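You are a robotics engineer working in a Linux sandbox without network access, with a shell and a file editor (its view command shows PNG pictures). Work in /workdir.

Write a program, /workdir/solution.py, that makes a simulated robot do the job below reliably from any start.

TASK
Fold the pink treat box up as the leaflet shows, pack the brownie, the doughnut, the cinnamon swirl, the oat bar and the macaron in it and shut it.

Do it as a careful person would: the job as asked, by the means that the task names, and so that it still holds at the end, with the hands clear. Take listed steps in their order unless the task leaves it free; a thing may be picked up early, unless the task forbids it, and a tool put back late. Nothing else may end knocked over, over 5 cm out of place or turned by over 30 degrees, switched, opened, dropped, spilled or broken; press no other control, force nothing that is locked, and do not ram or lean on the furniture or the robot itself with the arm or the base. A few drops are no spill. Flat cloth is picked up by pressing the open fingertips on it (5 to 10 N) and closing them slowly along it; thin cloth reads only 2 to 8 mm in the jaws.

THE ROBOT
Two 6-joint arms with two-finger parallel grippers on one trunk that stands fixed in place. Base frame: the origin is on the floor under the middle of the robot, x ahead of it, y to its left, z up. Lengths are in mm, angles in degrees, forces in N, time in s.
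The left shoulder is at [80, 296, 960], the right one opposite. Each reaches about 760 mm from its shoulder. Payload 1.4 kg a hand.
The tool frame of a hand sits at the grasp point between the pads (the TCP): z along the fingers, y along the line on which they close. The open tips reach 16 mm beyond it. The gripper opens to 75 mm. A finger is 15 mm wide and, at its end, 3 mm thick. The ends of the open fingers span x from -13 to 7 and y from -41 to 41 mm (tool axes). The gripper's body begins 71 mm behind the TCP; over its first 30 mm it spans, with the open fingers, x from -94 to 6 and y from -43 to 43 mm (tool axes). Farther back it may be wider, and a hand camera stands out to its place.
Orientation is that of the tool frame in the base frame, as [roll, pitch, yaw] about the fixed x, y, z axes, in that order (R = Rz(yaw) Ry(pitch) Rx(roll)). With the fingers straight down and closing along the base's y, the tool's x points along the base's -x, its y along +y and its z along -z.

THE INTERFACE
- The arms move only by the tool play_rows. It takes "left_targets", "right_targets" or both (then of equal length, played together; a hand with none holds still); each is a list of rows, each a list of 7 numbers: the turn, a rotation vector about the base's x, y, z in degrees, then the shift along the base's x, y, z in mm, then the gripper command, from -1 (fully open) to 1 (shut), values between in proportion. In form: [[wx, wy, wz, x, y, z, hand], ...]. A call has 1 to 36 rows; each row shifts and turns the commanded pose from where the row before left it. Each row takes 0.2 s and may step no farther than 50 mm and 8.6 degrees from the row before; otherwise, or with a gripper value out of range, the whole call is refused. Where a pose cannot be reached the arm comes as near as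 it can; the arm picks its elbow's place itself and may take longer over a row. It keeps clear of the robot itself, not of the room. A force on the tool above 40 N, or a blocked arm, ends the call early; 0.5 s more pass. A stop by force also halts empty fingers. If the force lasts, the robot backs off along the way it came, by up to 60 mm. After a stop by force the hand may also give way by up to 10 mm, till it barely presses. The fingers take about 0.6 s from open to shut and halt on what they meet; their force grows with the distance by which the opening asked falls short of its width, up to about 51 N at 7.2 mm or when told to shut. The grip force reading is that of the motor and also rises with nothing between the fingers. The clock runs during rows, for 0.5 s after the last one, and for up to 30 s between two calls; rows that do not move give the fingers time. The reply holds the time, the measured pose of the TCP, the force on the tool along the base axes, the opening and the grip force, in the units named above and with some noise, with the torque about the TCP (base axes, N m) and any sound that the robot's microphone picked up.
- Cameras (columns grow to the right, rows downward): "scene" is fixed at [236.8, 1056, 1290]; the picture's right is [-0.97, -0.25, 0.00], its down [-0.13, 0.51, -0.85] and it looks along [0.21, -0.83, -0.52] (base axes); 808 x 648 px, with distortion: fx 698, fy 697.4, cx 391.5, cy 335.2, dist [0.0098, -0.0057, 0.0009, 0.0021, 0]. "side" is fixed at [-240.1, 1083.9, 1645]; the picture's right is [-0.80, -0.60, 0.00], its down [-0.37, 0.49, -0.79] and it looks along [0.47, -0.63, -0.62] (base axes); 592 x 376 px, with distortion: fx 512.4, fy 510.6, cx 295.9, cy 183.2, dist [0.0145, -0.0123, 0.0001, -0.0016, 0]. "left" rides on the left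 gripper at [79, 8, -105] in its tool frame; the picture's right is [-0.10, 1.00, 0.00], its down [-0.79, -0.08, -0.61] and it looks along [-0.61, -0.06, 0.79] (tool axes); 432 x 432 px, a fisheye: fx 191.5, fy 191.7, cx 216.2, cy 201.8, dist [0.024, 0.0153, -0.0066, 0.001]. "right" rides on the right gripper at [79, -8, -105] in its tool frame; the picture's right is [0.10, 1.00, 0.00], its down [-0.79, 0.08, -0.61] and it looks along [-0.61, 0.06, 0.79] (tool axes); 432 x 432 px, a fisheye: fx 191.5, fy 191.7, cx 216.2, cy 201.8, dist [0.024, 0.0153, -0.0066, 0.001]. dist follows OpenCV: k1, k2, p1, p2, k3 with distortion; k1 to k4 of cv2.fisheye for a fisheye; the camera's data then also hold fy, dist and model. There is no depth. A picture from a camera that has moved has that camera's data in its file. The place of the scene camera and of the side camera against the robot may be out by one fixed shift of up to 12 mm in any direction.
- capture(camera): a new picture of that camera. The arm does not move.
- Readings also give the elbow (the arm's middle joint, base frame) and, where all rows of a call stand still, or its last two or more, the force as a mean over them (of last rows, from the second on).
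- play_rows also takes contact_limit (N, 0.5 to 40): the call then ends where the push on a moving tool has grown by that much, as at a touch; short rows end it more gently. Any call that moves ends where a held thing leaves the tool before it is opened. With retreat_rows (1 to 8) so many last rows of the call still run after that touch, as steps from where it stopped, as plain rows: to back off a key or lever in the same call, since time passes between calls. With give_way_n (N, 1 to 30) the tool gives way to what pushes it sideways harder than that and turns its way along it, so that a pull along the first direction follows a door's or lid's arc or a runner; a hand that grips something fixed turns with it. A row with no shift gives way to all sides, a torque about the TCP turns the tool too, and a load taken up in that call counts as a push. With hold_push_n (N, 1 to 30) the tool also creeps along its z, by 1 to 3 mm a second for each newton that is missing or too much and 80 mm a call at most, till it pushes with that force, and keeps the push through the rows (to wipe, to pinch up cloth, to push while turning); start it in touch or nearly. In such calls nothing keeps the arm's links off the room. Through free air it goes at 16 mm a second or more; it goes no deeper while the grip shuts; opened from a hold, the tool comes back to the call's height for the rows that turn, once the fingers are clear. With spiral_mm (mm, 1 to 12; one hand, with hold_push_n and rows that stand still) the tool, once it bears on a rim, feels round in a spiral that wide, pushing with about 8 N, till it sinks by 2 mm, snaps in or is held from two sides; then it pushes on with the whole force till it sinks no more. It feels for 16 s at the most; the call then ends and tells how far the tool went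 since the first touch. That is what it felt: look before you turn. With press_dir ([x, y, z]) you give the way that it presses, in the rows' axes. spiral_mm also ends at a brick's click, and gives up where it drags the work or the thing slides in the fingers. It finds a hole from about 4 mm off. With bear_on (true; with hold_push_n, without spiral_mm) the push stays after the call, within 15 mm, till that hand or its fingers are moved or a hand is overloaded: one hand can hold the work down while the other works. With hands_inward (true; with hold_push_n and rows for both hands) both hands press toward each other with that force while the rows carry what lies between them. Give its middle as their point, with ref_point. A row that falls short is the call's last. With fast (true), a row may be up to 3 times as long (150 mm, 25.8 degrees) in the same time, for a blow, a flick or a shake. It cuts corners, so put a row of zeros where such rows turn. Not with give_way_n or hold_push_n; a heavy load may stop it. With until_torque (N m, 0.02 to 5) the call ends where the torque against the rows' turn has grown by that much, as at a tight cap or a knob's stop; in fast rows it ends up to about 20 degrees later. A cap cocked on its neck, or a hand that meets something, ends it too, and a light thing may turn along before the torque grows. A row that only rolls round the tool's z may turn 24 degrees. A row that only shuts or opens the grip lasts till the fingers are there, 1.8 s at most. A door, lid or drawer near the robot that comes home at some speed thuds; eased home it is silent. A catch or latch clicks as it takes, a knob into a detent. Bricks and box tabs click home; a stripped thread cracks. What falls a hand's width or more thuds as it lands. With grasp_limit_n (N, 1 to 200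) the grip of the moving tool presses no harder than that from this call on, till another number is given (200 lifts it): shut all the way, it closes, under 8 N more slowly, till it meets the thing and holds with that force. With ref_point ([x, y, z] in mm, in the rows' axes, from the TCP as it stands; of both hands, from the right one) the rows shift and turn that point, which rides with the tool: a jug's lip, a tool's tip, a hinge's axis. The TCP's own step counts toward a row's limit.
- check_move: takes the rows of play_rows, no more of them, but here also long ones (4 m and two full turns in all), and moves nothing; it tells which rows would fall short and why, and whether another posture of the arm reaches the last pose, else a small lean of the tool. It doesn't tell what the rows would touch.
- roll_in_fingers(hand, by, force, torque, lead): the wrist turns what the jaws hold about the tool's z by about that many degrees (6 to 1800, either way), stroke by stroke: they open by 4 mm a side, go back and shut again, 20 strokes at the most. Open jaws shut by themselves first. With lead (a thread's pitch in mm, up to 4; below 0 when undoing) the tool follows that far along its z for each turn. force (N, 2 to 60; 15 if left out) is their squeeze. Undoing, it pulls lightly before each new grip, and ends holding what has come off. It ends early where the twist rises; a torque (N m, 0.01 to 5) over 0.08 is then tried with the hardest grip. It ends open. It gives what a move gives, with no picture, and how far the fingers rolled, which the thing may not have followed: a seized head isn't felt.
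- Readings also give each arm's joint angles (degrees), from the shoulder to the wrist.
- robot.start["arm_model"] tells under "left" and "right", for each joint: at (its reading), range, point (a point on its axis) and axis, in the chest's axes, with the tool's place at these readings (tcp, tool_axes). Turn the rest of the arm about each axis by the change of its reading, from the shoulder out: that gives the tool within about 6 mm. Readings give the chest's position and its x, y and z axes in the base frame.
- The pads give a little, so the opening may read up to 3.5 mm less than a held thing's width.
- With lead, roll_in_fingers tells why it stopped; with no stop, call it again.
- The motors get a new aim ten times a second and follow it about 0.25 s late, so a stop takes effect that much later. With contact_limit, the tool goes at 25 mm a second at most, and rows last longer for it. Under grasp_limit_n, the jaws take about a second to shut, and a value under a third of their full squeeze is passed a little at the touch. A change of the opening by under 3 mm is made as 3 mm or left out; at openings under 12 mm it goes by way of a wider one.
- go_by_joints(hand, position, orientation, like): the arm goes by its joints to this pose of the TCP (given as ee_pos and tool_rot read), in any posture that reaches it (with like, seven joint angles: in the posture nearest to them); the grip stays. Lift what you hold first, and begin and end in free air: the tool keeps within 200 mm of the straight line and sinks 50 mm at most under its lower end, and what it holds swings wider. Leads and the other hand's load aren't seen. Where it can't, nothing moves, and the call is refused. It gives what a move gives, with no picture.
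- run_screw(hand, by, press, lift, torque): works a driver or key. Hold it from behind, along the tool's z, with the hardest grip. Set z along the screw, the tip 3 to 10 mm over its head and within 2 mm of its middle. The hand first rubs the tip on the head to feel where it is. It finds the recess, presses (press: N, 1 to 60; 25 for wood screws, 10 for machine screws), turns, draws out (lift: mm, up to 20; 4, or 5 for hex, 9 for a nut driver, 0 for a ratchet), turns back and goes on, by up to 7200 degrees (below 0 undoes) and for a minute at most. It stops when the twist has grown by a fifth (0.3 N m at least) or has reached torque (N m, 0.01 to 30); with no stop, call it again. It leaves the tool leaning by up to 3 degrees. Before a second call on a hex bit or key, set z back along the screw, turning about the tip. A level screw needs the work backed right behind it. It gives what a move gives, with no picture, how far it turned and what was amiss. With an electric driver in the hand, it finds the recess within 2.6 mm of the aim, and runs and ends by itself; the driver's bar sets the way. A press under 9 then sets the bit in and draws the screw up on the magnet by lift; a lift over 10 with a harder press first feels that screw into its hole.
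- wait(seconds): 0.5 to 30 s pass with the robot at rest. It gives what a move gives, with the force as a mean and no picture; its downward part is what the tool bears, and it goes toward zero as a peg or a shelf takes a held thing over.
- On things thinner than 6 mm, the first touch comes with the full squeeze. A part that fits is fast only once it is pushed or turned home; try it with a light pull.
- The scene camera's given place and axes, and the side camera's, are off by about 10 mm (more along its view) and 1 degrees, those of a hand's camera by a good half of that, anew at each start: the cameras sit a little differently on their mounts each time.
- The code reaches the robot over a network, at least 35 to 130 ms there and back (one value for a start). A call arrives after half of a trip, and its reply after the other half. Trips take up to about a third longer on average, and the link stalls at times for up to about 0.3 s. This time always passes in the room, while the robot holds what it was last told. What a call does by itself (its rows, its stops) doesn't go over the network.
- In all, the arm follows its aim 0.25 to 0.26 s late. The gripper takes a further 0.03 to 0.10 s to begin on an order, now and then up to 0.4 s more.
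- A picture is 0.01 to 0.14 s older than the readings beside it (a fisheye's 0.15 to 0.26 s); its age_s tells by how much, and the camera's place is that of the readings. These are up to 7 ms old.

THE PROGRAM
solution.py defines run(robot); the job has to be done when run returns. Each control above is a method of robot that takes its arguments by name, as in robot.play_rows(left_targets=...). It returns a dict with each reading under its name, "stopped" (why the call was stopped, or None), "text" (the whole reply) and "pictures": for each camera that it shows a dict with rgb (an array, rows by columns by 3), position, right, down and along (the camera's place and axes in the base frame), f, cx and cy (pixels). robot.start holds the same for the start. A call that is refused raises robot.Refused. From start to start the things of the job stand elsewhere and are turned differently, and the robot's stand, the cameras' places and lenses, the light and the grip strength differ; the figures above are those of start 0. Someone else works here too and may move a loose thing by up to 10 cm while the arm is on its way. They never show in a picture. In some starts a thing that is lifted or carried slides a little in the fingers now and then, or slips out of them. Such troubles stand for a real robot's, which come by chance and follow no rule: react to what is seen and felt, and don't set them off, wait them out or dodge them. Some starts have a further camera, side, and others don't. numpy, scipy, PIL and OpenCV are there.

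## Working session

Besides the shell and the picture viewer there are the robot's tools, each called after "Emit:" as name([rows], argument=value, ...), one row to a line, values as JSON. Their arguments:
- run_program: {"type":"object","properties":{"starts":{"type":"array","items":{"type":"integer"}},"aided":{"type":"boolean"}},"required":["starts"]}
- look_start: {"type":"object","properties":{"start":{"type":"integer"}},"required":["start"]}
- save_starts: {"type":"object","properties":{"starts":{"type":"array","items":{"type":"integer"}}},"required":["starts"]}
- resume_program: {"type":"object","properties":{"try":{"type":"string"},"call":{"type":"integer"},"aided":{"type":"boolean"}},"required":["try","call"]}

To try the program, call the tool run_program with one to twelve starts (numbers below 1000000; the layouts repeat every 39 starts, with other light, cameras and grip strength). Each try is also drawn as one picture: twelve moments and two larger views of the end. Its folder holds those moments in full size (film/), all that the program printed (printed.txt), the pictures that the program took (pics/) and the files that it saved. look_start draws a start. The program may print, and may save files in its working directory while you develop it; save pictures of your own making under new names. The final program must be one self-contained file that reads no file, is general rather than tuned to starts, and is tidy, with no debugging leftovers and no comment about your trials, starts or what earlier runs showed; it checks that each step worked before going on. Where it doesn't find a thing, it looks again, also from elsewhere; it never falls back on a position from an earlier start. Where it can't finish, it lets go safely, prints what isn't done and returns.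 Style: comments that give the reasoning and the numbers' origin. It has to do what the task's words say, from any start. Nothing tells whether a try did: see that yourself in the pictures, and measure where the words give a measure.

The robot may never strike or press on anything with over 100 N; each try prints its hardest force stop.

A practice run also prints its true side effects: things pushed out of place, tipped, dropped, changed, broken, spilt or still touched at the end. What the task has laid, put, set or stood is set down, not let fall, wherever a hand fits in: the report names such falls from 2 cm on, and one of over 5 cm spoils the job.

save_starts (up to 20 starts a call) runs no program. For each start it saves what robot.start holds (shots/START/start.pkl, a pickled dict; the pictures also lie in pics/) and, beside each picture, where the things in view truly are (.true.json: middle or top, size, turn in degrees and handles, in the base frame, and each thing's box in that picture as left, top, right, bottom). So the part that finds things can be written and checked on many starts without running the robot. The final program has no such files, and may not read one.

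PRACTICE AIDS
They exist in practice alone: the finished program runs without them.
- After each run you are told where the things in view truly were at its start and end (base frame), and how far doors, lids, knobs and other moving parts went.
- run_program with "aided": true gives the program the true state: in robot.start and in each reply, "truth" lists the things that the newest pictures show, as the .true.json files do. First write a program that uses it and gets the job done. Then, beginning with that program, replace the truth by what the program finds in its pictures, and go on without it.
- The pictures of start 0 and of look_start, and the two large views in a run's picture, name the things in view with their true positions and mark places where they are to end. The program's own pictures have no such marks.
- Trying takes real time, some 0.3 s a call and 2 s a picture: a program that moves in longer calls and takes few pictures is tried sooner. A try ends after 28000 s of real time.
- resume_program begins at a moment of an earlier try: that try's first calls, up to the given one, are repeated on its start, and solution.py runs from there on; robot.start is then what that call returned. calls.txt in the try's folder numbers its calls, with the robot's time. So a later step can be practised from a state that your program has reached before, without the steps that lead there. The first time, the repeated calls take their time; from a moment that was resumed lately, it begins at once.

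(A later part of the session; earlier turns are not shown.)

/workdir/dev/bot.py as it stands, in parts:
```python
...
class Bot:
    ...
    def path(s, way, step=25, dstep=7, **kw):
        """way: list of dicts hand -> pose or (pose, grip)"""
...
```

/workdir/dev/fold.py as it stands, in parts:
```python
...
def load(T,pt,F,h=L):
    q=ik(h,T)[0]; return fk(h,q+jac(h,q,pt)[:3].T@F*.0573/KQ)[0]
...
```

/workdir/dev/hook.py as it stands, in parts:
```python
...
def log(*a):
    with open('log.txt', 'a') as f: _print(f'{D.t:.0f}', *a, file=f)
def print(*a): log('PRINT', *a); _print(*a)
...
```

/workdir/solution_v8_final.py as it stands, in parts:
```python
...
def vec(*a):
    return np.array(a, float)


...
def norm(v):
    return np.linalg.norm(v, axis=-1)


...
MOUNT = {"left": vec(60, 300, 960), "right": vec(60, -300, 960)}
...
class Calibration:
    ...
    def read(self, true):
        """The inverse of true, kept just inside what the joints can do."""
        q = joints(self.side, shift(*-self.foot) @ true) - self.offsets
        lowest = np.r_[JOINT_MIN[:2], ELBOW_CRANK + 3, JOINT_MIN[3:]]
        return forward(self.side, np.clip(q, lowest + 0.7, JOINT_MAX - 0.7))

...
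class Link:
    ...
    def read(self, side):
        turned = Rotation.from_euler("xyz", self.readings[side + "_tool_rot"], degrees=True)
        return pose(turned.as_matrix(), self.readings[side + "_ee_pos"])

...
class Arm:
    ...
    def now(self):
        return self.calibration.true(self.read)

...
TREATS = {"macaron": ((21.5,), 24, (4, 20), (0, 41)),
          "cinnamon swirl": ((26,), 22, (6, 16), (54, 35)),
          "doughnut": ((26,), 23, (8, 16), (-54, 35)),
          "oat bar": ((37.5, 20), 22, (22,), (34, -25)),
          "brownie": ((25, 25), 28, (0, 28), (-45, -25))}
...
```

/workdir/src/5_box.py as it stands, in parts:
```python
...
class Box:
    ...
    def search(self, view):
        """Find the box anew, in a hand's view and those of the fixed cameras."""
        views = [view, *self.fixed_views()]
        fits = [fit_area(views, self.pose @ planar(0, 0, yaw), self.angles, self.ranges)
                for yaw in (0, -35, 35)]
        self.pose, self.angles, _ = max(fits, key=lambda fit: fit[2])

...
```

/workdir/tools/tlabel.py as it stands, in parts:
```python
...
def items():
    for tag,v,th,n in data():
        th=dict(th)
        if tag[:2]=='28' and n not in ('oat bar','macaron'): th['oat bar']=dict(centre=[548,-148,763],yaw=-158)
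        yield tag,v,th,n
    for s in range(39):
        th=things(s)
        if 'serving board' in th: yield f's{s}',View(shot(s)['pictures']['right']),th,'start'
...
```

```bash
cd /workdir; tools/lg 126_start27; tools/lg 126_start27 10 | grep -v look | tail -50; for s in 11 12 13 14; do tools/lg 126_start27 $s "WT=|IW=|FW=|heard|PRINT"; done
```

```text
## 126_start27
123 PRINT fold the right side: TEST grip overfold+5
390 PRINT lift the inner wall's edge: TEST look lift+14
481 PRINT fold the left back ear: TEST grip fold_ear+24
645 PRINT lock the front wall: TEST look roll_inner_wall+11
896 PRINT fold the lid's right wing: TEST missed pinch
929 PRINT fold the lid's right wing: TEST look bring+23
1086 PRINT fold the lid's left wing: TEST grip pinch+20
1212 PRINT raise the back wall: the box does not look as it should
1233 PRINT raise the back wall: the box does not look as it should
1254 PRINT raise the back wall: the box does not look as it should
1279 PRINT raise the back wall: TEST look draw_near+20
1291 PRINT FAIL raise the back wall
1179 DONE fold the lid's left wing RS=90 LS=89 RBE=83 LBE=79 RFE=90 LFE=90 FW=90 WT=81 IW=98 RW=99 LW=95 FL=46 389,140,0 
## 126_start27
607 == 10 lock the front wall (call 386)
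617 m l bring+19 p96,-0,30 e-0,-0,-2 F4,-1,0 g6.8/1 | 403,174,6
618 m l bring+20 p95,0,30 e-2,0,-2 F-1,1,-1 g2.4/25 | 407,174,7 RS=90
619 m l bring+20 p95,0,30 e-2,0,-2 F-1,0,1 g2.4/25 | 407,173,7
622 m l carry+4 p77,-43,31 e-1,1,-1 F3,-2,0 g2.4/25 | 394,140,0
624 m l bring+22 p104,-0,70 e1,-0,-5 F1,-1,-1 g40.5/0 | 393,140,0 RS=81
636 m l pin_base+6 p4,18,-1 e-5,-15,15 F1,2,20 g0.0/35 | 393,140,0
645 m l lock_front+24 p2,148,90 e1,-0,0 F-2,-1,0 g0.0/34 | 393,142,0
669 m l pin_base+6 p5,19,-1 e-4,-14,15 F-1,1,18 g0.0/38 | 393,142,0
687 m r roll_inner_wall+27 p-56,-74,57 e3,17,8 F-2,-1,10 g70.2/0 | 393,142,0 LS=78 FW=90 WT=7 IW=86
690 m r roll_inner_wall+36 p-57,-73,49 e9,23,6 F0,2,6 g65.3/1 | 393,142,0 LS=80 WT=9 IW=98
693 m r roll_inner_wall+36 p-56,-77,41 e11,28,6 F2,2,8 g62.9/1 | 393,142,0 WT=12 IW=107
696 m r roll_inner_wall+36 p-56,-79,36 e12,32,8 F0,5,10 g59.1/2 | 393,141,0 RS=83 LS=83 WT=15 IW=113
699 m r roll_inner_wall+36 p-56,-82,30 e12,34,6 F1,4,8 g55.6/2 | 393,141,1 WT=21 IW=117
701 m r roll_inner_wall+36 p-56,-84,26 e12,36,6 F0,4,6 g50.2/2 | 393,141,1 RS=86 LS=86 WT=27 IW=119
704 m r roll_inner_wall+36 p-55,-87,23 e12,35,4 F0,5,3 g45.6/3 | 393,140,1 WT=31 IW=124
707 m r roll_inner_wall+40 p-55,-71,24 e0,-3,2 F-1,-4,3 g28.1/1 | 393,137,2 WT=25
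709 m r roll_inner_wall+43 p-54,-76,22 e1,-3,5 F-1,-3,8 g18.9/6 | 393,137,2 WT=38
711 m r roll_inner_wall+43 p-55,-80,21 e0,-4,4 F0,-2,5 g8.4/37 | 393,137,2 WT=56
712 m r roll_inner_wall+44 p-55,-80,21 e0,-4,4 F-1,-1,5 g8.4/36 | 393,137,2 IW=122
713 m r roll_inner_wall+47 p-54,-80,21 e1,-4,2 F2,0,4 g8.4/36 | 393,137,2 RS=88 LS=88
715 m r roll_inner_wall+43 p-55,-76,20 e0,-3,3 F0,-1,4 g18.1/2 | 393,138,2 WT=48 IW=117
717 m r roll_inner_wall+43 p-55,-80,19 e0,-4,2 F-1,-3,2 g8.4/50 | 393,138,2 WT=57 IW=122
718 m r roll_inner_wall+44 p-55,-80,19 e0,-4,2 F-0,-3,3 g8.4/50 | 393,138,2
719 m r roll_inner_wall+47 p-55,-80,19 e0,-4,0 F2,2,2 g8.6/17 | 393,138,2
722 m l lock_front+13 p67,41,82 e1,-1,2 F-3,1,1 g0.0/39 | 393,138,1 RFE=90 WT=59 IW=120
736 m l press_wall_top+15 p71,-69,55 e-11,3,16 F3,-0,20 g0.0/38 | 394,138,1
738 m l press_wall_top+20 p71,-68,53 e-15,4,21 F-1,1,26 g0.0/39 | 394,138,1
740 m r press_wall_top+22 p-50,-71,19 e8,8,4 F3,3,5 g8.6/17 | 394,138,1 z743 WT=61
742 m l press_wall_top+20 p69,-69,51 e-18,4,22 F-1,1,29 g0.0/39 | 394,138,1 z743 IW=118
743 m r press_wall_top+22 p-50,-71,17 e9,10,6 F3,2,11 g8.9/18 | 394,138,1 WT=64 IW=116
745 m l press_wall_top+20 p69,-69,51 e-19,4,23 F-1,1,29 g0.0/38 | 394,138,1
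746 m r press_wall_top+22 p-51,-72,16 e11,12,9 F1,1,12 g8.9/18 | 394,138,1 WT=72 IW=108
748 ! heard : click, click
748 m l press_wall_top+20 p69,-68,49 e-20,5,24 F-1,1,30 g0.0/39 | 393,138,1 WT=80 IW=100
750 m r press_wall_top+22 p-51,-73,14 e12,13,10 F-1,-1,14 g9.2/18 | 393,137,1
751 m l press_wall_top+20 p69,-68,48 e-21,4,24 F1,-1,30 g0.0/38 | 393,137,1
752 m r press_wall_top+22 p-51,-73,14 e12,13,10 F1,1,14 g9.2/18 | 393,137,1
754 m r press_wall_top+24 p-50,-71,16 e6,3,4 F2,2,5 g9.2/19 | 393,137,1 WT=82 IW=98
756 m l press_wall_top+25 p72,-71,85 e2,1,0 F-2,2,-1 g0.0/38 | 393,137,1
758 m l lock_front+24 p73,59,90 e-1,-0,-0 F4,-0,-0 g0.0/39 | 393,137,1
760 m r let_front_wall_go+2 p-55,-108,123 e0,-0,-2 F1,0,-1 g74.8/0 | 393,137,1
766 DONE lock the front wall RS=89 LS=89 RBE=83 LBE=79 RFE=90 LFE=90 FW=90 WT=81 IW=98 379,134,1 
## 126_start27
834 DONE fold the lid's flap RS=89 LS=89 RBE=83 LBE=79 RFE=90 LFE=90 FW=90 WT=81 IW=98 FL=57 385,135,1 
## 126_start27
896 PRINT fold the lid's right wing: TEST missed pinch
929 PRINT fold the lid's right wing: TEST look bring+23
1000 DONE fold the lid's right wing RS=90 LS=89 RBE=83 LBE=79 RFE=90 LFE=90 FW=90 WT=81 IW=98 RW=99 FL=46 385,141,1 
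## 126_start27
1086 PRINT fold the lid's left wing: TEST grip pinch+20
1179 DONE fold the lid's left wing RS=90 LS=89 RBE=83 LBE=79 RFE=90 LFE=90 FW=90 WT=81 IW=98 RW=99 LW=95 FL=46 389,140,0 
## 126_start27
1198 m l crease_back_wall+12 p-56,43,156 e-1,0,4 F-2,-2,4 g8.6/36 | 398,190,2 z822 RBE=88 LBE=88 WT=74 IW=106 BW=66
1207 m l crease_back_wall+14 p-54,-76,82 e1,-1,-3 F1,-1,-1 g34.8/1 | 401,110,1 z774 RS=88 RBE=85 LBE=83 FW=87 WT=54 IW=86 BW=26
1212 PRINT raise the back wall: the box does not look as it should
1233 PRINT raise the back wall: the box does not look as it should
1254 PRINT raise the back wall: the box does not look as it should
1279 PRINT raise the back wall: TEST look draw_near+20
1291 PRINT FAIL raise the back wall
```

```bash
cd /workdir/runs; for d in $(ls -d 1[01][0-9]_* 12[56]_* 2>/dev/null); do f=$d/log.txt; [ -f $f ] || continue; a=$(grep "DONE lock the front wall" $f | grep -o "WT=[0-9]* IW=[0-9]*"); b=$(grep "DONE raise the back wall" $f | grep -o "WT=[0-9]*"); c=$(awk '$2=="=="{on=($3==14)} on' $f | grep -o "WT=[0-9]*" | tr '\n' ' '); r=$(grep -c "PRINT lock the front" $f); y=$(awk '$2=="=="{on=($3==10)} on' $f | grep "press_wall_top+20" | tail -1 | awk '{print $5,$7}'); [ -n "$a" ] && echo "$d r$r $a $y | $c"; done | tail -70
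```

```text
100_start41 r0 WT=92 IW=87 p68,-68,48 F-0,1,29 | WT=88 WT=88 
100_start47 r0 WT=92 IW=87 p67,-68,48 F0,1,28 | WT=88 WT=88 
100_start48 r0 WT=91 IW=88 p66,-68,51 F-0,-0,28 | WT=87 WT=89 WT=88 
100_start66 r0 WT=84 IW=95 p68,-67,49 F-1,2,29 | WT=81 WT=86 WT=90 WT=88 
101_start41 r0 WT=87 IW=93 p67,-68,49 F-0,-0,29 | WT=83 WT=88 WT=88 
101_start44 r0 WT=90 IW=89 p67,-69,50 F1,0,29 | WT=87 WT=89 WT=88 
101_start47 r0 WT=90 IW=89 p68,-68,52 F-1,1,27 | WT=87 WT=89 WT=88 
101_start51 r0 WT=92 IW=87 p68,-67,47 F-0,2,30 | WT=89 WT=89 
101_start64 r0 WT=90 IW=89 p74,-70,48 F0,1,29 | WT=87 WT=90 WT=89 
101_start76 r0 WT=88 IW=92 p69,-68,52 F-0,0,31 | WT=84 WT=86 WT=89 WT=88 
106_start42 r0 WT=91 IW=88 p68,-69,49 F2,1,29 | WT=88 WT=88 
106_start45 r0 WT=89 IW=90 p69,-68,50 F-2,2,28 | WT=85 WT=89 WT=88 
106_start46 r0 WT=92 IW=87 p68,-68,51 F-1,1,29 | WT=89 WT=88 
106_start49 r0 WT=91 IW=88 p67,-68,48 F-1,2,29 | WT=88 WT=90 WT=89 
106_start50 r0 WT=90 IW=89 p68,-69,51 F-1,1,29 | WT=87 WT=90 WT=88 
106_start61 r0 WT=91 IW=88 p67,-68,47 F-0,0,29 | WT=87 WT=89 WT=88 
106_start72 r0 WT=92 IW=87 p70,-68,51 F-1,1,29 | WT=88 WT=88 
106_start87 r0 WT=92 IW=88 p67,-68,49 F0,1,29 | WT=88 WT=88 
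110_start52 r0 WT=92 IW=87 p70,-67,50 F1,2,30 | WT=89 WT=89 
110_start58 r0 WT=88 IW=92 p70,-69,49 F0,2,30 | WT=84 WT=89 WT=88 
110_start59 r0 WT=90 IW=90 p66,-68,48 F0,1,31 | WT=86 WT=90 WT=88 
110_start60 r0 WT=91 IW=89 p66,-68,48 F-2,0,29 | WT=87 WT=90 WT=88 
110_start62 r0 WT=89 IW=90 p69,-66,50 F-1,1,29 | WT=85 WT=87 WT=89 WT=88 
110_start63 r0 WT=91 IW=89 p68,-67,50 F-1,2,28 | WT=87 WT=90 WT=88 
110_start65 r0 WT=92 IW=87 p69,-69,49 F-1,2,29 | WT=89 WT=89 
110_start68 r0 WT=86 IW=94 p70,-70,53 F0,-0,25 | WT=83 WT=88 WT=88 
114_start69 r0 WT=89 IW=90 p68,-69,51 F0,1,29 | WT=86 WT=89 WT=88 
114_start70 r0 WT=89 IW=91 p68,-68,50 F0,0,30 | WT=88 WT=86 WT=90 WT=89 
114_start71 r1 WT=84 IW=96 p67,-69,51 F1,1,28 | WT=81 WT=89 WT=88 
114_start73 r0 WT=89 IW=90 p68,-68,49 F0,1,29 | WT=86 WT=90 WT=89 
114_start74 r0 WT=91 IW=88 p69,-70,51 F-0,-0,30 | WT=87 WT=90 WT=88 
114_start75 r0 WT=91 IW=88 p67,-68,49 F-0,1,29 | WT=87 WT=90 WT=88 
114_start80 r0 WT=87 IW=92 p67,-68,50 F-1,1,28 | WT=84 WT=88 WT=88 
114_start83 r0 WT=86 IW=93 p68,-68,50 F-1,1,29 | WT=82 WT=88 WT=88 
125_start1 r1 WT=91 IW=88 p69,-68,50 F1,0,29 | WT=87 WT=89 WT=88 
125_start13 r0 WT=85 IW=94 p69,-68,51 F1,0,30 | WT=84 WT=80 WT=85 WT=88 WT=88 
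125_start246 r0 WT=91 IW=88 p67,-68,48 F-1,1,30 | WT=87 WT=90 WT=89 
125_start27 r1 WT=83 IW=96 p69,-68,48 F0,1,29 | WT=76 WT=74 WT=80 WT=88 WT=88 
125_start3 r0 WT=89 IW=90 p68,-69,49 F1,1,29 | WT=83 WT=79 WT=84 WT=89 WT=88 
125_start5 r1 WT=91 IW=89 p68,-68,50 F1,1,30 | WT=87 WT=90 WT=88 
125_start9 r1 WT=86 IW=94 p67,-69,50 F-2,-0,29 | WT=82 WT=85 WT=88 WT=88 
126_start15 r1 WT=82 IW=98 p69,-70,53 F1,-1,30 | WT=54 WT=68 WT=44 WT=48 WT=45 WT=48 
126_start20 r1 WT=90 IW=89 p68,-68,48 F-0,0,29 | WT=88 WT=85 WT=88 WT=90 WT=88 
126_start246 r0 WT=91 IW=88 p68,-69,49 F0,1,29 | WT=88 WT=90 WT=89 
126_start27 r1 WT=81 IW=98 p69,-68,48 F1,-1,30 | WT=74 WT=54 WT=69 WT=44 
126_start33 r0 WT=90 IW=89 p69,-69,50 F0,0,30 | WT=86 WT=90 WT=89 
```

```bash
cd /workdir; tools/lg 126_start15 ; tools/lg 126_start15 10 | grep -v "look" | tail -22; for s in 11 12 13 14; do tools/lg 126_start15 $s "WT=|IW=|FW=|heard|PRINT"; done; tools/lg 126_start33 14
```

```text
## 126_start15
111 PRINT fold the right side: TEST grip pinch+20
369 PRINT lift the inner wall's edge: TEST look lift+14
456 PRINT fold the left back ear: TEST grip fold_ear+24
660 PRINT lock the front wall: TEST grip roll_inner_wall+44
821 PRINT fold the lid's flap: TEST look pinch+6
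915 PRINT fold the lid's right wing: TEST missed pinch
940 PRINT fold the lid's right wing: TEST grip bring+20
1169 PRINT raise the back wall: TEST look crease_back_wall+9
1210 PRINT raise the back wall: the box is out of reach
1235 PRINT raise the back wall: the box is out of reach
1291 PRINT raise the back wall: the front wall is not between the fingers
1300 PRINT FAIL raise the back wall
1160 DONE fold the lid's left wing RS=90 LS=89 RBE=88 LBE=72 RFE=90 LFE=90 FW=90 WT=82 IW=98 RW=100 LW=95 FL=46 385,211,-0 
722 m r roll_inner_wall+43 p-55,-76,18 e-0,-3,1 F-0,-0,2 g18.2/1 | 381,208,1 WT=47 IW=120
724 m r roll_inner_wall+43 p-56,-80,17 e-1,-4,-0 F-2,-4,-0 g8.0/59 | 381,208,1 LS=88 WT=57 IW=123
724 m r roll_inner_wall+44 p-56,-80,17 e-1,-4,-0 F-2,-4,0 g8.0/59 | 381,208,1
726 m r roll_inner_wall+47 p-56,-80,17 e-1,-4,-2 F-1,-1,-0 g8.8/20 | 381,208,1
728 m l lock_front+13 p66,39,82 e-0,-0,1 F-3,-1,1 g0.0/41 | 381,208,1 WT=59 IW=121
742 m l press_wall_top+15 p70,-72,57 e-14,7,18 F-0,-0,23 g0.0/41 | 381,209,1
744 m l press_wall_top+20 p69,-71,56 e-19,9,21 F1,-1,27 g0.0/41 | 381,209,1
745 m r press_wall_top+22 p-54,-75,16 e3,4,2 F2,3,5 g8.8/20 | 381,209,1 WT=61
747 m l press_wall_top+20 p69,-71,55 e-21,10,24 F-1,-0,30 g0.0/40 | 381,209,1 IW=118
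748 m r press_wall_top+22 p-53,-76,15 e6,6,6 F1,1,7 g8.8/21 | 381,209,1
750 m l press_wall_top+20 p68,-71,54 e-22,10,24 F-1,0,29 g0.0/41 | 381,209,1
752 m r press_wall_top+22 p-55,-76,14 e7,8,9 F-0,-1,10 g8.8/18 | 381,209,1 WT=68 IW=112
754 m l press_wall_top+20 p68,-71,53 e-23,11,24 F-0,-0,30 g0.0/41 | 381,209,1 RS=88 WT=73 IW=107
755 ! heard : click, click
755 m r press_wall_top+22 p-55,-77,12 e8,10,10 F3,1,13 g9.1/19 | 381,209,1 WT=81 IW=100
757 m l press_wall_top+20 p69,-70,53 e-23,12,24 F1,-1,30 g0.0/40 | 381,209,1
758 m r press_wall_top+22 p-55,-77,12 e8,10,10 F0,1,12 g9.1/19 | 381,209,1
759 m r press_wall_top+24 p-53,-76,13 e3,2,5 F-0,-1,5 g9.1/19 | 381,209,1 WT=83 IW=98
761 m l press_wall_top+25 p69,-70,82 e-1,2,-3 F0,-1,-2 g0.0/40 | 381,209,1
763 m l lock_front+24 p69,58,89 e-2,-1,-1 F2,1,-1 g0.0/41 | 381,209,1
766 m r let_front_wall_go+2 p-54,-108,122 e1,-0,-3 F0,0,-2 g74.9/0 | 381,209,1
772 DONE lock the front wall RS=89 LS=89 RBE=88 LBE=72 RFE=90 LFE=90 FW=90 WT=82 IW=98 382,207,1 
## 126_start15
821 PRINT fold the lid's flap: TEST look pinch+6
857 DONE fold the lid's flap RS=89 LS=89 RBE=88 LBE=72 RFE=90 LFE=90 FW=90 WT=82 IW=98 FL=56 382,208,0 
## 126_start15
915 PRINT fold the lid's right wing: TEST missed pinch
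940 PRINT fold the lid's right wing: TEST grip bring+20
1037 DONE fold the lid's right wing RS=90 LS=89 RBE=88 LBE=72 RFE=90 LFE=90 FW=90 WT=82 IW=98 RW=100 FL=46 382,215,-1 
## 126_start15
1160 DONE fold the lid's left wing RS=90 LS=89 RBE=88 LBE=72 RFE=90 LFE=90 FW=90 WT=82 IW=98 RW=100 LW=95 FL=46 385,211,-0 
## 126_start15
1169 PRINT raise the back wall: TEST look crease_back_wall+9
1205 m l crease_back_wall+14 p-56,-76,84 e-1,-0,-1 F-0,0,-1 g34.6/0 | 380,191,2 z778 LBE=79 FW=86 WT=54 IW=85 BW=4
1210 PRINT raise the back wall: the box is out of reach
1235 PRINT raise the back wall: the box is out of reach
1290 m l crease_back_wall+10 p-56,-77,15 e-1,-1,1 F1,-1,1 g0.0/13 | 355,285,10 RS=79 LFE=82 FW=5 WT=48 IW=74
1291 PRINT raise the back wall: the front wall is not between the fingers
1300 PRINT FAIL raise the back wall
## 126_start33
1120 == 14 raise the back wall (call 734)
1126 look l crease_back_wall+9 #116 d3 n260 a0.99 z0.0 err -4.5,-1.4,0.2
1128 look l crease_back_wall+9 #117 d1 n236 a0.99 z-0.3 err -4.0,-0.8,0.2
1131 m l crease_back_wall+10 p-56,-76,15 e-1,-0,1 F-3,1,2 g8.6/41 | 392,141,0
1132 m l crease_back_wall+11 p-56,-75,15 e-1,0,1 F-1,1,0 g8.6/40 | 392,141,0
1136 m l crease_back_wall+12 p-56,44,153 e-1,1,1 F-0,-0,3 g8.8/34 | 392,200,0 z817 BW=68
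1145 m l crease_back_wall+14 p-56,-76,83 e-1,0,-2 F-1,-0,-1 g34.9/0 | 393,140,0 WT=86 IW=93 BW=28
1150 look l press_wall_top+13 #118 d1 n122 a0.99 z0.4 err -5.9,-1.3,-0.1
1152 look l press_wall_top+13 #119 d1 n119 a0.99 z0.4 err -5.8,-0.7,-0.1
1156 m l press_wall_top+15 p-1,-74,54 e2,7,11 F1,-1,19 g0.0/44 | 393,140,0
1158 m l press_wall_top+20 p-2,-73,52 e3,10,16 F-1,0,27 g0.0/44 | 393,140,0 WT=90 IW=90
1160 m l press_wall_top+20 p-3,-73,52 e3,11,17 F-2,0,28 g0.0/44 | 393,140,0
1162 m l press_wall_top+20 p-3,-72,51 e3,12,18 F-1,1,28 g0.0/44 | 393,140,0
1164 m l press_wall_top+20 p-4,-72,50 e3,13,18 F1,-1,30 g0.0/44 | 393,140,0
1165 m l press_wall_top+20 p-4,-72,49 e2,13,18 F-0,-0,28 g0.0/44 | 393,140,0
1167 m l press_wall_top+25 p0,-73,83 e0,0,-2 F1,-1,-2 g0.0/44 | 393,140,0
1167 DONE raise the back wall RS=90 LS=89 RBE=88 LBE=88 RFE=90 LFE=90 FW=90 WT=89 IW=90 BW=28 RW=98 LW=96 FL=46 387,139,-0 
```

```bash
cd /workdir; cat tools/lib.py | head -30; cat tools/sights.py; cat tools/pics.py; ls runs/126_start20 | head -40; ls runs/126_start20/pics | tail -20
```

```text
import glob,pickle,json,sys,time
for f in sorted(glob.glob('/workdir/src/*.py')): exec(compile(open(f).read(),f,'exec'))
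np.set_printoptions(precision=1,suppress=True,linewidth=200)
TN={n:'pink treat box '+{'flap':'lid flap','left wing':'left lid wing','right wing':'right lid wing'}.get(n,n) for n in PANELS}
def things(s):
    th={}
    for f in glob.glob(f'/workdir/shots/{s}/pics/*.true.json'):
        for t in json.load(open(f))['things']: th[t['name']]=t
    return th
def shot(s): return pickle.load(open(f'/workdir/shots/{s}/start.pkl','rb'))
def tbox(th): b=th['pink treat box']; return planar(*b['centre'][:2],b['yaw'],TABLE)
def tang(th): return {n:(th[TN[n]]['now'] if TN[n] in th and abs(th[TN[n]]['now'])>1.5 else 0.) for n in PANELS}
def xyw(T): return vec(T[0,3],T[1,3],yaw_of(T))
def overlay(v,box,ang,z=1):
    im=np.ascontiguousarray(v.data['rgb']).copy(); c,_=cv2.findContours(v.silhouette(box,ang),cv2.RETR_LIST,cv2.CHAIN_APPROX_NONE); cv2.drawContours(im,c,-1,(0,0,255),1); return im
def mont(f,ims,cols,w):
    ims=[cv2.resize(i,(w,w*ims[0].shape[0]//ims[0].shape[1]),interpolation=cv2.INTER_AREA) for i in ims]; ims+=[ims[0]*0]*(-len(ims)%cols)
    cv2.imwrite(f,np.vstack([np.hstack(ims[i:i+cols]) for i in range(0,len(ims),cols)])[...,::-1])
def label(v): return np.uint8(np.dstack([v.pink,v.ground,v.pink*0])*255)
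V=vec
CAL={1:{'left':V(-0.29, -0.16, 0.25, 0.0, 1.06, -0.98, -0.48, -0.03, 0.41, 5.33, -1.4, -4.26, 0.05, -0.11, -0.08),'right':V(0.9, -0.6, 0.63, -0.38, -1.52, 2.24, 3.49, -4.17, -3.51, 6.82, -5.03, -0.53, 0.03, 0.0, 0.17)},
4:{'left':V(-0.45, -0.1, -0.22, -1.3, 1.3, -1.71, -7.56, 0.64, -0.12, -1.03, -3.6, 0.42, 0.06, 0.11, 0.11),'right':V(-0.78, 1.54, -1.43, 2.51, -0.25, -2.42, 3.69, -0.45, -2.16, -7.26, -1.07, -1.26, -0.22, -0.33, -0.27)},
33:{'left':V(-0.17, -0.33, 0.2, 0.72, -0.9, 1.57, 3.13, 2.09, -1.7, 0.66, -3.6, -2.79, -0.41, -0.39, -0.11),'right':V(-1.2, 1.34, -0.68, 1.27, 1.47, -1.76, 5.58, -1.87, -3.85, -3.11, 6.03, -6.93, 1.12, 0.17, -0.03)}}
def oldview(p,k):
    v=View(p); h=p['cam']; x=CAL[k][h]; m=p['meas'][h]
    v.tool=shift(*x[6:9])@forward(h,joints(h,m)+x[:6]); v.pose=v.tool@shift(*x[9:12])@inv(m)@v.pose@pose(turn(x[12:15])); return v
def matches(v,B,A,z=1.5,reach=3):
    im=cv2.resize(np.ascontiguousarray(v.data['rgb']),None,fx=z,fy=z,interpolation=cv2.INTER_CUBIC); pts,tg,n=v.match_outline(B,A,reach)
    for nm,T in v.faces(B,A):
        for u in v.project(apply(T,EDGES[nm][0][::2])): cv2.circle(im,tuple(np.int32(16*((u+.5)*z-.5))),8,(255,255,0),-1,cv2.LINE_AA,4)
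exec(open('/workdir/tools/lib.py').read())
import types,os
def load(run):
    d=glob.glob(f'/workdir/runs/{run}')[0]; s=int(d.split('start')[1]); calls=[l.split() for l in open(d+'/calls.txt')]
    caps=[int(l[0]) for l in calls if l[-1]=='capture']; fs=sorted(glob.glob(d+'/pics/*.png'),key=lambda f:int(f.split('/')[-1].split('_')[0])); F=dict(zip(caps[::-1],fs[::-1]))
    sts=glob.glob(d+'/state1[5-9].pkl')
    if not sts: return
    S=pickle.load(open(sorted(sts)[-1],'rb')); st=shot(s); L=Link.__new__(Link); L.readings=st; th=things(s%39)
    for l in open(d+'/log.txt'):
        if 'rake+' in l: break
        m=re.match(r'(\d+)\s+treats c(\d+) (.*)',l)
        if m and int(m[2]) in F:
            f=F[int(m[2])]; side=f.split('_')[-1][:-4]; p={**st['pictures'][side],**json.load(open(f[:-3]+'json')),'rgb':cv2.imread(f)[...,::-1].copy()}
            mount=inv(L.read(side))@View(st['pictures'][side]).pose; cal=Calibration(side,S[side][0]); v=View(p,True); read=v.pose@inv(mount)
            names=[n for n in TREATS if any(w[0]==n[0] for w in m[3].split())]
            yield dict(run=run,t=int(m[1]),side=side,p=p,pose=cal.camera(read,v.pose),now=cal.true(read),names=names,th=th,box=S['box']['pose'],board=S['packer'][0] if S['packer'] else None)
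def fake(d):
    v=View(d['p'],True); v.pose=d['pose']; return types.SimpleNamespace(view=lambda:v,now=d['now'],gap=75)
if __name__=='__main__' and sys.argv[1:]==['make']:
    D=[d for r in sorted(glob.glob('/workdir/runs/0[89]*')) if os.path.exists(r+'/log.txt') for d in load(os.path.basename(r))]
    pickle.dump(D,open('/workdir/out/sights.pkl','wb')); import collections; print(collections.Counter(d['run'] for d in D))
# tools/pics.py RUN t0 t1 [cams] -> out/a.png : pictures taken between robot times
import sys,re,glob,cv2,numpy as np,json
ims=[]
for spec in sys.argv[1:]:
    run,ts=spec.split(':'); d=glob.glob(f'/workdir/runs/{run}')[0]
    caps=[l for l in open(d+'/calls.txt') if 'capture' in l]
    fs=sorted(glob.glob(d+'/pics/*.png'),key=lambda f:int(f.split('/')[-1].split('_')[0])); k=min(len(fs),len(caps)); fs=fs[-k:]; caps=caps[-k:]
    T=[float(re.findall(r'([\d.]+) s',l)[0]) for l in caps]
    for t in ts.split(','):
        i=int(np.argmin(np.abs(np.array(T)-float(t)))); im=cv2.resize(cv2.imread(fs[i]),(432,432)); cv2.putText(im,f'{T[i]:.0f} '+fs[i].split('/')[-1],(3,425),0,.5,(0,255,255)); ims.append(im); print(fs[i])
c=min(3,len(ims)); ims+=[ims[0]*0]*(-len(ims)%c)
cv2.imwrite('/workdir/out/a.png',np.vstack([np.hstack(ims[i:i+c]) for i in range(0,len(ims),c)]))
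calls.txt
film
film.png
log.txt
pics
printed.txt
sights.pkl
solution.py
state1.pkl
state10.pkl
state11.pkl
state12.pkl
state13.pkl
state14.pkl
state15.pkl
state16.pkl
state2.pkl
state3.pkl
state4.pkl
state5.pkl
state6.pkl
state7.pkl
state8.pkl
state9.pkl
views.pkl
944_right.json
944_right.png
949_right.json
949_right.png
953_right.json
953_right.png
956_right.json
956_right.png
974_left.json
974_left.png
975_scene.json
975_scene.png
976_side.json
976_side.png
979_right.json
979_right.png
983_right.json
983_right.png
986_right.json
986_right.png
```

```bash
cd /workdir; cat > tools/slips.py <<'E'
exec(open('/workdir/tools/lib.py').read())
import os
# for each pick in aided runs: the hand's lean, the grip's height and whether it slipped
rows=[]
for d in sorted(glob.glob('/workdir/runs/1[0-2]*')):
    if not (os.path.exists(d+'/sights.pkl') and os.path.exists(d+'/log.txt')): continue
    S=pickle.load(open(d+'/sights.pkl','rb')); L=open(d+'/log.txt').read().split('\n')
    for i,l in enumerate(L):
        if ' pick+2 ' not in l: continue
        t=int(l.split()[0]); tr=[x for x in L[max(0,i-4):i] if 'treats c' in x]
        if not tr: continue
        m=re.search(r'treats c\d+ (\w)(-?\d+),(-?\d+),(-?\d+)',tr[-1])
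        if not m: continue
        s=max((s for s in S if s['t']<=t+.5),key=lambda s:s['t'],default=None)
        if s is None: continue
        name=[n for n in TREATS if n[0]==m[1]][0]; now=s['now']
        lean=np.degrees(np.arccos(-now[2,2])); g=re.search(r'g([\d.]+)/',L[i+2]); ez=re.search(r' e(-?\d+),(-?\d+),(-?\d+)',L[i+1])
        nxt=L[i+1:i+12]; k=[j for j,x in enumerate(nxt) if 'put' in x or 'PRINT' in x]
        slip=bool(k) and ('put_back' in nxt[k[0]] or 'PRINT' in nxt[k[0]])
        err=vec(int(m[2]),int(m[3]),0); xd=now[:3,0]*(1,1,0); xd/=norm(xd)
        tru=s['truth'].get(name,{}).get('centre',(0,0,0))
        rows.append((name,round(lean),int(ez[3]) if ez else 0,round(err@xd),float(g[1]) if g else 0,slip,os.path.basename(d),t,l.split()[2],round(norm((vec(*tru)-MOUNT['right'])[:2]))))
import collections
for n in TREATS:
    c=collections.defaultdict(lambda:[0,0])
    for r in rows:
        if r[0]==n: c[int(round(r[1]/7.5)*7.5)][r[5]]+=1
    print(n,dict(sorted(c.items())))
for r in rows:
    if r[5]: print(r)
print('---')
for r in rows:
    if not r[5] and r[0][0] in 'cd' and r[1]>18: print(r)
E
python3 tools/slips.py; python3 tools/pics.py '126_start20*:1365,1368,1396'
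```

```text
macaron {15: [1, 0], 22: [6, 0], 30: [5, 0]}
cinnamon swirl {15: [8, 0], 22: [3, 0], 30: [0, 4]}
doughnut {0: [2, 0], 7: [2, 0], 15: [7, 0]}
oat bar {0: [3, 0], 7: [2, 1], 15: [3, 0], 22: [1, 0], 30: [2, 0]}
brownie {7: [2, 0], 15: [8, 1], 22: [1, 0]}
('oat bar', 8, -1, 10, 38.1, True, '125_start27', 1458, 'r', 233)
('brownie', 14, 1, -8, 42.8, True, '125_start9', 1486, 'r', 390)
('cinnamon swirl', 30, 2, 4, 48.7, True, '126_start20', 1370, 'r', 576)
('cinnamon swirl', 30, 2, 4, 45.3, True, '126_start20', 1407, 'r', 580)
('cinnamon swirl', 30, 0, 4, 49.2, True, '126_start20', 1444, 'r', 585)
('cinnamon swirl', 30, 2, 4, 46.0, True, '126_start20', 1480, 'r', 590)
---
('cinnamon swirl', 22, 1, 1, 50.0, False, '120_start211', 1000, 'r', 530)
('cinnamon swirl', 22, 1, 2, 50.0, False, '122_start211', 1000, 'r', 530)
('cinnamon swirl', 22, 1, -6, 49.3, False, '125_start9', 1380, 'r', 557)
/workdir/runs/126_start20/pics/953_right.png
/workdir/runs/126_start20/pics/956_right.png
/workdir/runs/126_start20/pics/979_right.png
```

View /workdir/out/a.png

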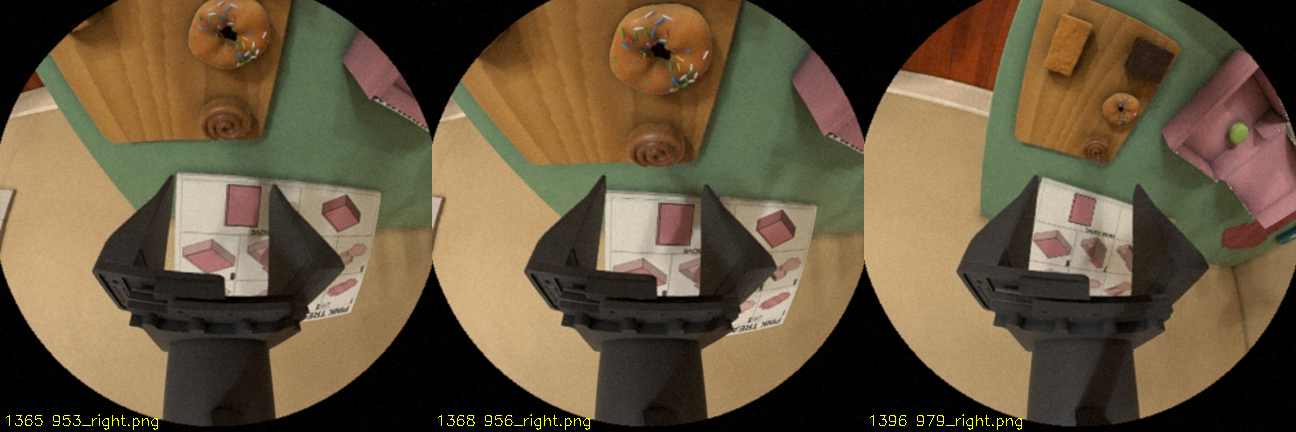

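```bash
cd /workdir/runs; for d in 11[5-9]_* 12[0-4]_*; do [ -f $d/log.txt ] && continue; if grep -qi "slip\|left the tool\|not between\|does not lie" $d/printed.txt; then echo "## $d"; grep -i "pack\|slip" $d/printed.txt | cut -c1-140; fi; done; d=$(ls -d *start224* | head -1); grep -n "" $d/calls.txt | sed -n '780,800p' | cut -c1-160
```

```text
## 115_start198
pack treat 3 of 5: right arm: stopped in row 9 (right hand): the held thing left the tool; the commanded pose is now the measured one
The box is folded, packed and shut.
## 115_start199
pack treat 3 of 5: the doughnut is not between the fingers
The box is folded, packed and shut.
## 115_start202
pack treat 2 of 5: the cinnamon swirl is not between the fingers
The box is folded, packed and shut.
## 116_start209
pack treat 5 of 5: the brownie is not between the fingers
The box is folded, packed and shut.
## 116_start212
pack treat 5 of 5: right arm: stopped in row 2 (right hand): the held thing left the tool; the commanded pose is now the measured one
pack treat 5 of 5: right arm: stopped in row 2 (right hand): the held thing left the tool; the commanded pose is now the measured one
The box is folded, packed and shut.
## 116_start218
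pack treat 2 of 5: right arm: stopped in row 9 (right hand): the held thing left the tool; the commanded pose is now the measured one
pack treat 4 of 5: right arm: stopped in row 5 (right hand): the held thing left the tool; the commanded pose is now the measured one
pack treat 4 of 5: right arm: stopped in row 16 (right hand): the held thing left the tool; the commanded pose is now the measured one
The box is folded, packed and shut.
## 118_start222
The box is folded, packed and shut.
## 118_start223
pack treat 2 of 5: right arm: stopped in row 6 (right hand): the held thing left the tool; the commanded pose is now the measured one
The box is folded, packed and shut.
## 118_start224
pack treat 2 of 5: right arm: stopped in row 17 (right hand): the held thing left the tool; the commanded pose is now the measured one
The cinnamon swirl has slipped into the box.
The box is folded, packed and shut.
## 123_start235
pack treat 2 of 5: right arm: stopped in row 5 (right hand): the held thing left the tool; the commanded pose is now the measured one
The box is folded, packed and shut.
## 123_start236
pack treat 4 of 5: right arm: stopped in row 5 (right hand): the held thing left the tool; the commanded pose is now the measured one
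pack treat 5 of 5: right arm: stopped in row 2 (right hand): the held thing left the tool; the commanded pose is now the measured one
pack treat 5 of 5: right arm: stopped in row 2 (right hand): the held thing left the tool; the commanded pose is now the measured one
The box is folded, packed and shut.
## 124_start246
Not done: fold the lid's right wing, fold the lid's left wing, raise the back wall, pack treat 1 of 5, pack treat 2 of 5, pack treat 3 of 5,
```

```bash
cd /workdir; d=$(ls -d runs/*start224* | head -1); head -3 $d/calls.txt; wc -l $d/calls.txt; tail -3 $d/calls.txt; cat > tools/leans.py <<'E'
exec(open('/workdir/tools/lib.py').read())
import os,collections
# unaided runs: lean of the hand at the last look before each grasp under the gentle limit
for d in sorted(glob.glob('/workdir/runs/'+sys.argv[1])):
    if os.path.exists(d+'/log.txt'): continue
    calls=[l.rstrip() for l in open(d+'/calls.txt')]
    fs=sorted(glob.glob(d+'/pics/*.json'),key=lambda f:int(f.split('/')[-1].split('_')[0]))
    caps=[i for i,l in enumerate(calls) if 'capture' in l]; k=min(len(fs),len(caps)); F=dict(zip(caps[-k:],fs[-k:]))
    out=[]
    for i,f in F.items():
        if i<len(calls)*.5 or not f.endswith(('left.json','right.json')): continue
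        p=json.load(open(f)); R=np.column_stack([p['right'],p['down'],p['along']]); s=1 if f.endswith('right.json') else -1
        z=R@vec(0,-.61,.79); P=vec(*p['position']); x=R@vec(.1*s,-.79,-.61); y=np.cross(z,x)
        tcp=P-(79*x-8*s*y-105*z); lean=np.degrees(np.arccos(-z[2]))
        if 785<tcp[2]<812 and tcp[1]<40 and i+1<len(calls) and 'play' in calls[i+1]: out.append(f"{re.findall(r'([0-9.]+) s',calls[i])[0].split('.')[0]}:{lean:.0f}")
    print(os.path.basename(d),*out)
E
python3 tools/leans.py '11[5-8]*'; python3 tools/leans.py '12[34]*'
```

```text
1 0.1 s capture
2 0.2 s capture
3 0.3 s capture
769 runs/118_start224/calls.txt
767 1253.2 s wait
768 1253.3 s capture
769 1258.9 s play_rows
115_start195 1051:14 1088:8 1168:14
115_start196 1011:30 1050:14 1086:14 1118:8 1152:15 1199:49
115_start197 1097:27 1136:20 1171:27 1203:12 1263:27 1305:32
115_start198 986:12 1028:14 1064:14 1107:8 1141:15 1172:22 1220:48
115_start199 1003:12 1038:10 1119:11 1160:20
115_start200 1067:33 1104:17 1139:16 1174:5 1208:24 1257:51
115_start201 1001:30 1046:31 1084:15 1117:30 1151:15 1198:48
115_start202 970:15 1013:31 1067:9 1103:13 1135:28 1166:21 1214:48
115_start203 1166:18 1226:29 1271:49
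115_start204 1060:32 1104:24 1151:16 1185:24 1219:16 1266:50
115_start205 1033:28 1071:21 1105:13 1141:13 1175:13 1223:46
115_start206 1122:27 1163:12 1194:13 1224:12 1257:13 1305:46
116_start207 1020:18 1058:5 1125:18 1173:52
116_start208 1067:29 1101:13 1133:13 1166:4 1201:7 1247:48
116_start209 958:15 970:13 985:8 1025:12 1065:8 1106:21
116_start210 998:14 1066:14 1100:28 1128:29
116_start211
116_start212 999:10 1046:7 1280:30 1354:21 1428:21 1505:22 1571:7 1615:48
116_start213 1028:21 1066:22 1101:22 1152:29 1208:30 1250:13
116_start214 1276:31 1309:31 1343:15 1378:23 1412:16 1462:49 1562:49 1577:22
116_start215 1009:30 1051:31 1083:15 1115:22 1145:15 1193:48
116_start216 1154:23 1186:15 1220:23 1251:15 1300:49 1396:49
116_start217 1036:31 1070:16 1102:16 1133:16 1164:16 1210:49
116_start218 1160:11 1193:18 1230:7 1304:20 1352:53
117_start211
118_start211
118_start219 1047:9 1123:5 1204:50
118_start220 1097:17 1130:5 1164:7 1178:11 1232:51 1287:51
118_start221 1134:19 1182:54
118_start222 1078:17 1109:7 1140:8 1188:53 1240:53
118_start223 1021:24 1055:17 1098:17 1134:16 1171:17 1204:25 1252:51
118_start224 1029:16 1080:16 1113:16 1143:16 1189:48
118_start225 980:30 1013:15 1047:15 1079:23 1110:23 1157:50
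118_start226 1049:8 1084:24 1116:16 1163:50
118_start227 970:28 1016:29 1055:13 1087:29 1121:13 1168:47
118_start228 1044:11 1077:5 1115:8 1159:51
118_start229 985:32 1021:23 1059:24 1100:24 1131:16 1181:49
123_start230 993:12 1031:11 1068:13 1111:11 1148:22
123_start231 1098:17 1133:17 1166:17 1199:17 1248:51
123_start232 970:29 1013:10 1051:15 1091:15 1126:11
123_start233 1088:17 1123:10 1160:17 1195:17 1246:50
123_start234 986:14 1021:30 1101:15
123_start235 1027:30 1065:14 1105:15 1138:14 1170:8 1205:15 1252:49
123_start236 1014:27 1054:11 1089:27 1121:12 1171:24 1234:28 1276:27 1320:27 1374:32 1484:35
123_start237 1027:12 1073:14 1119:14 1154:14 1186:22 1235:48
123_start238 968:12 1004:10 1041:11 1081:20
123_start239 1007:24 1046:17 1079:10 1112:4 1153:12 1199:51
123_start240 981:30 1027:31 1066:15 1099:31 1132:15 1180:48
123_start241 978:15 1024:31 1067:12 1100:28 1132:21 1182:49
124_start242 1153:17 1209:29 1255:49
124_start243 1029:32 1069:24 1101:16 1135:24 1168:16 1216:50
124_start244 992:29 1027:21 1061:13 1095:13 1127:13 1174:46
124_start245 999:27 1038:12 1069:12 1101:12 1134:12 1182:45
124_start246 474:18
124_start247 995:28 1030:13 1061:13 1103:13 1137:7 1182:48
124_start248 986:14 1020:13 1057:15 1100:21
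124_start249 956:14 1068:28 1119:21
124_start250
124_start251 982:29 1024:14 1057:22 1145:21 1193:47
124_start252 1013:21 1049:29 1083:13 1130:29 1159:22 1200:9 1253:29 1295:9
124_start263 1084:32 1119:16 1152:17 1184:16 1217:17 1264:48
```

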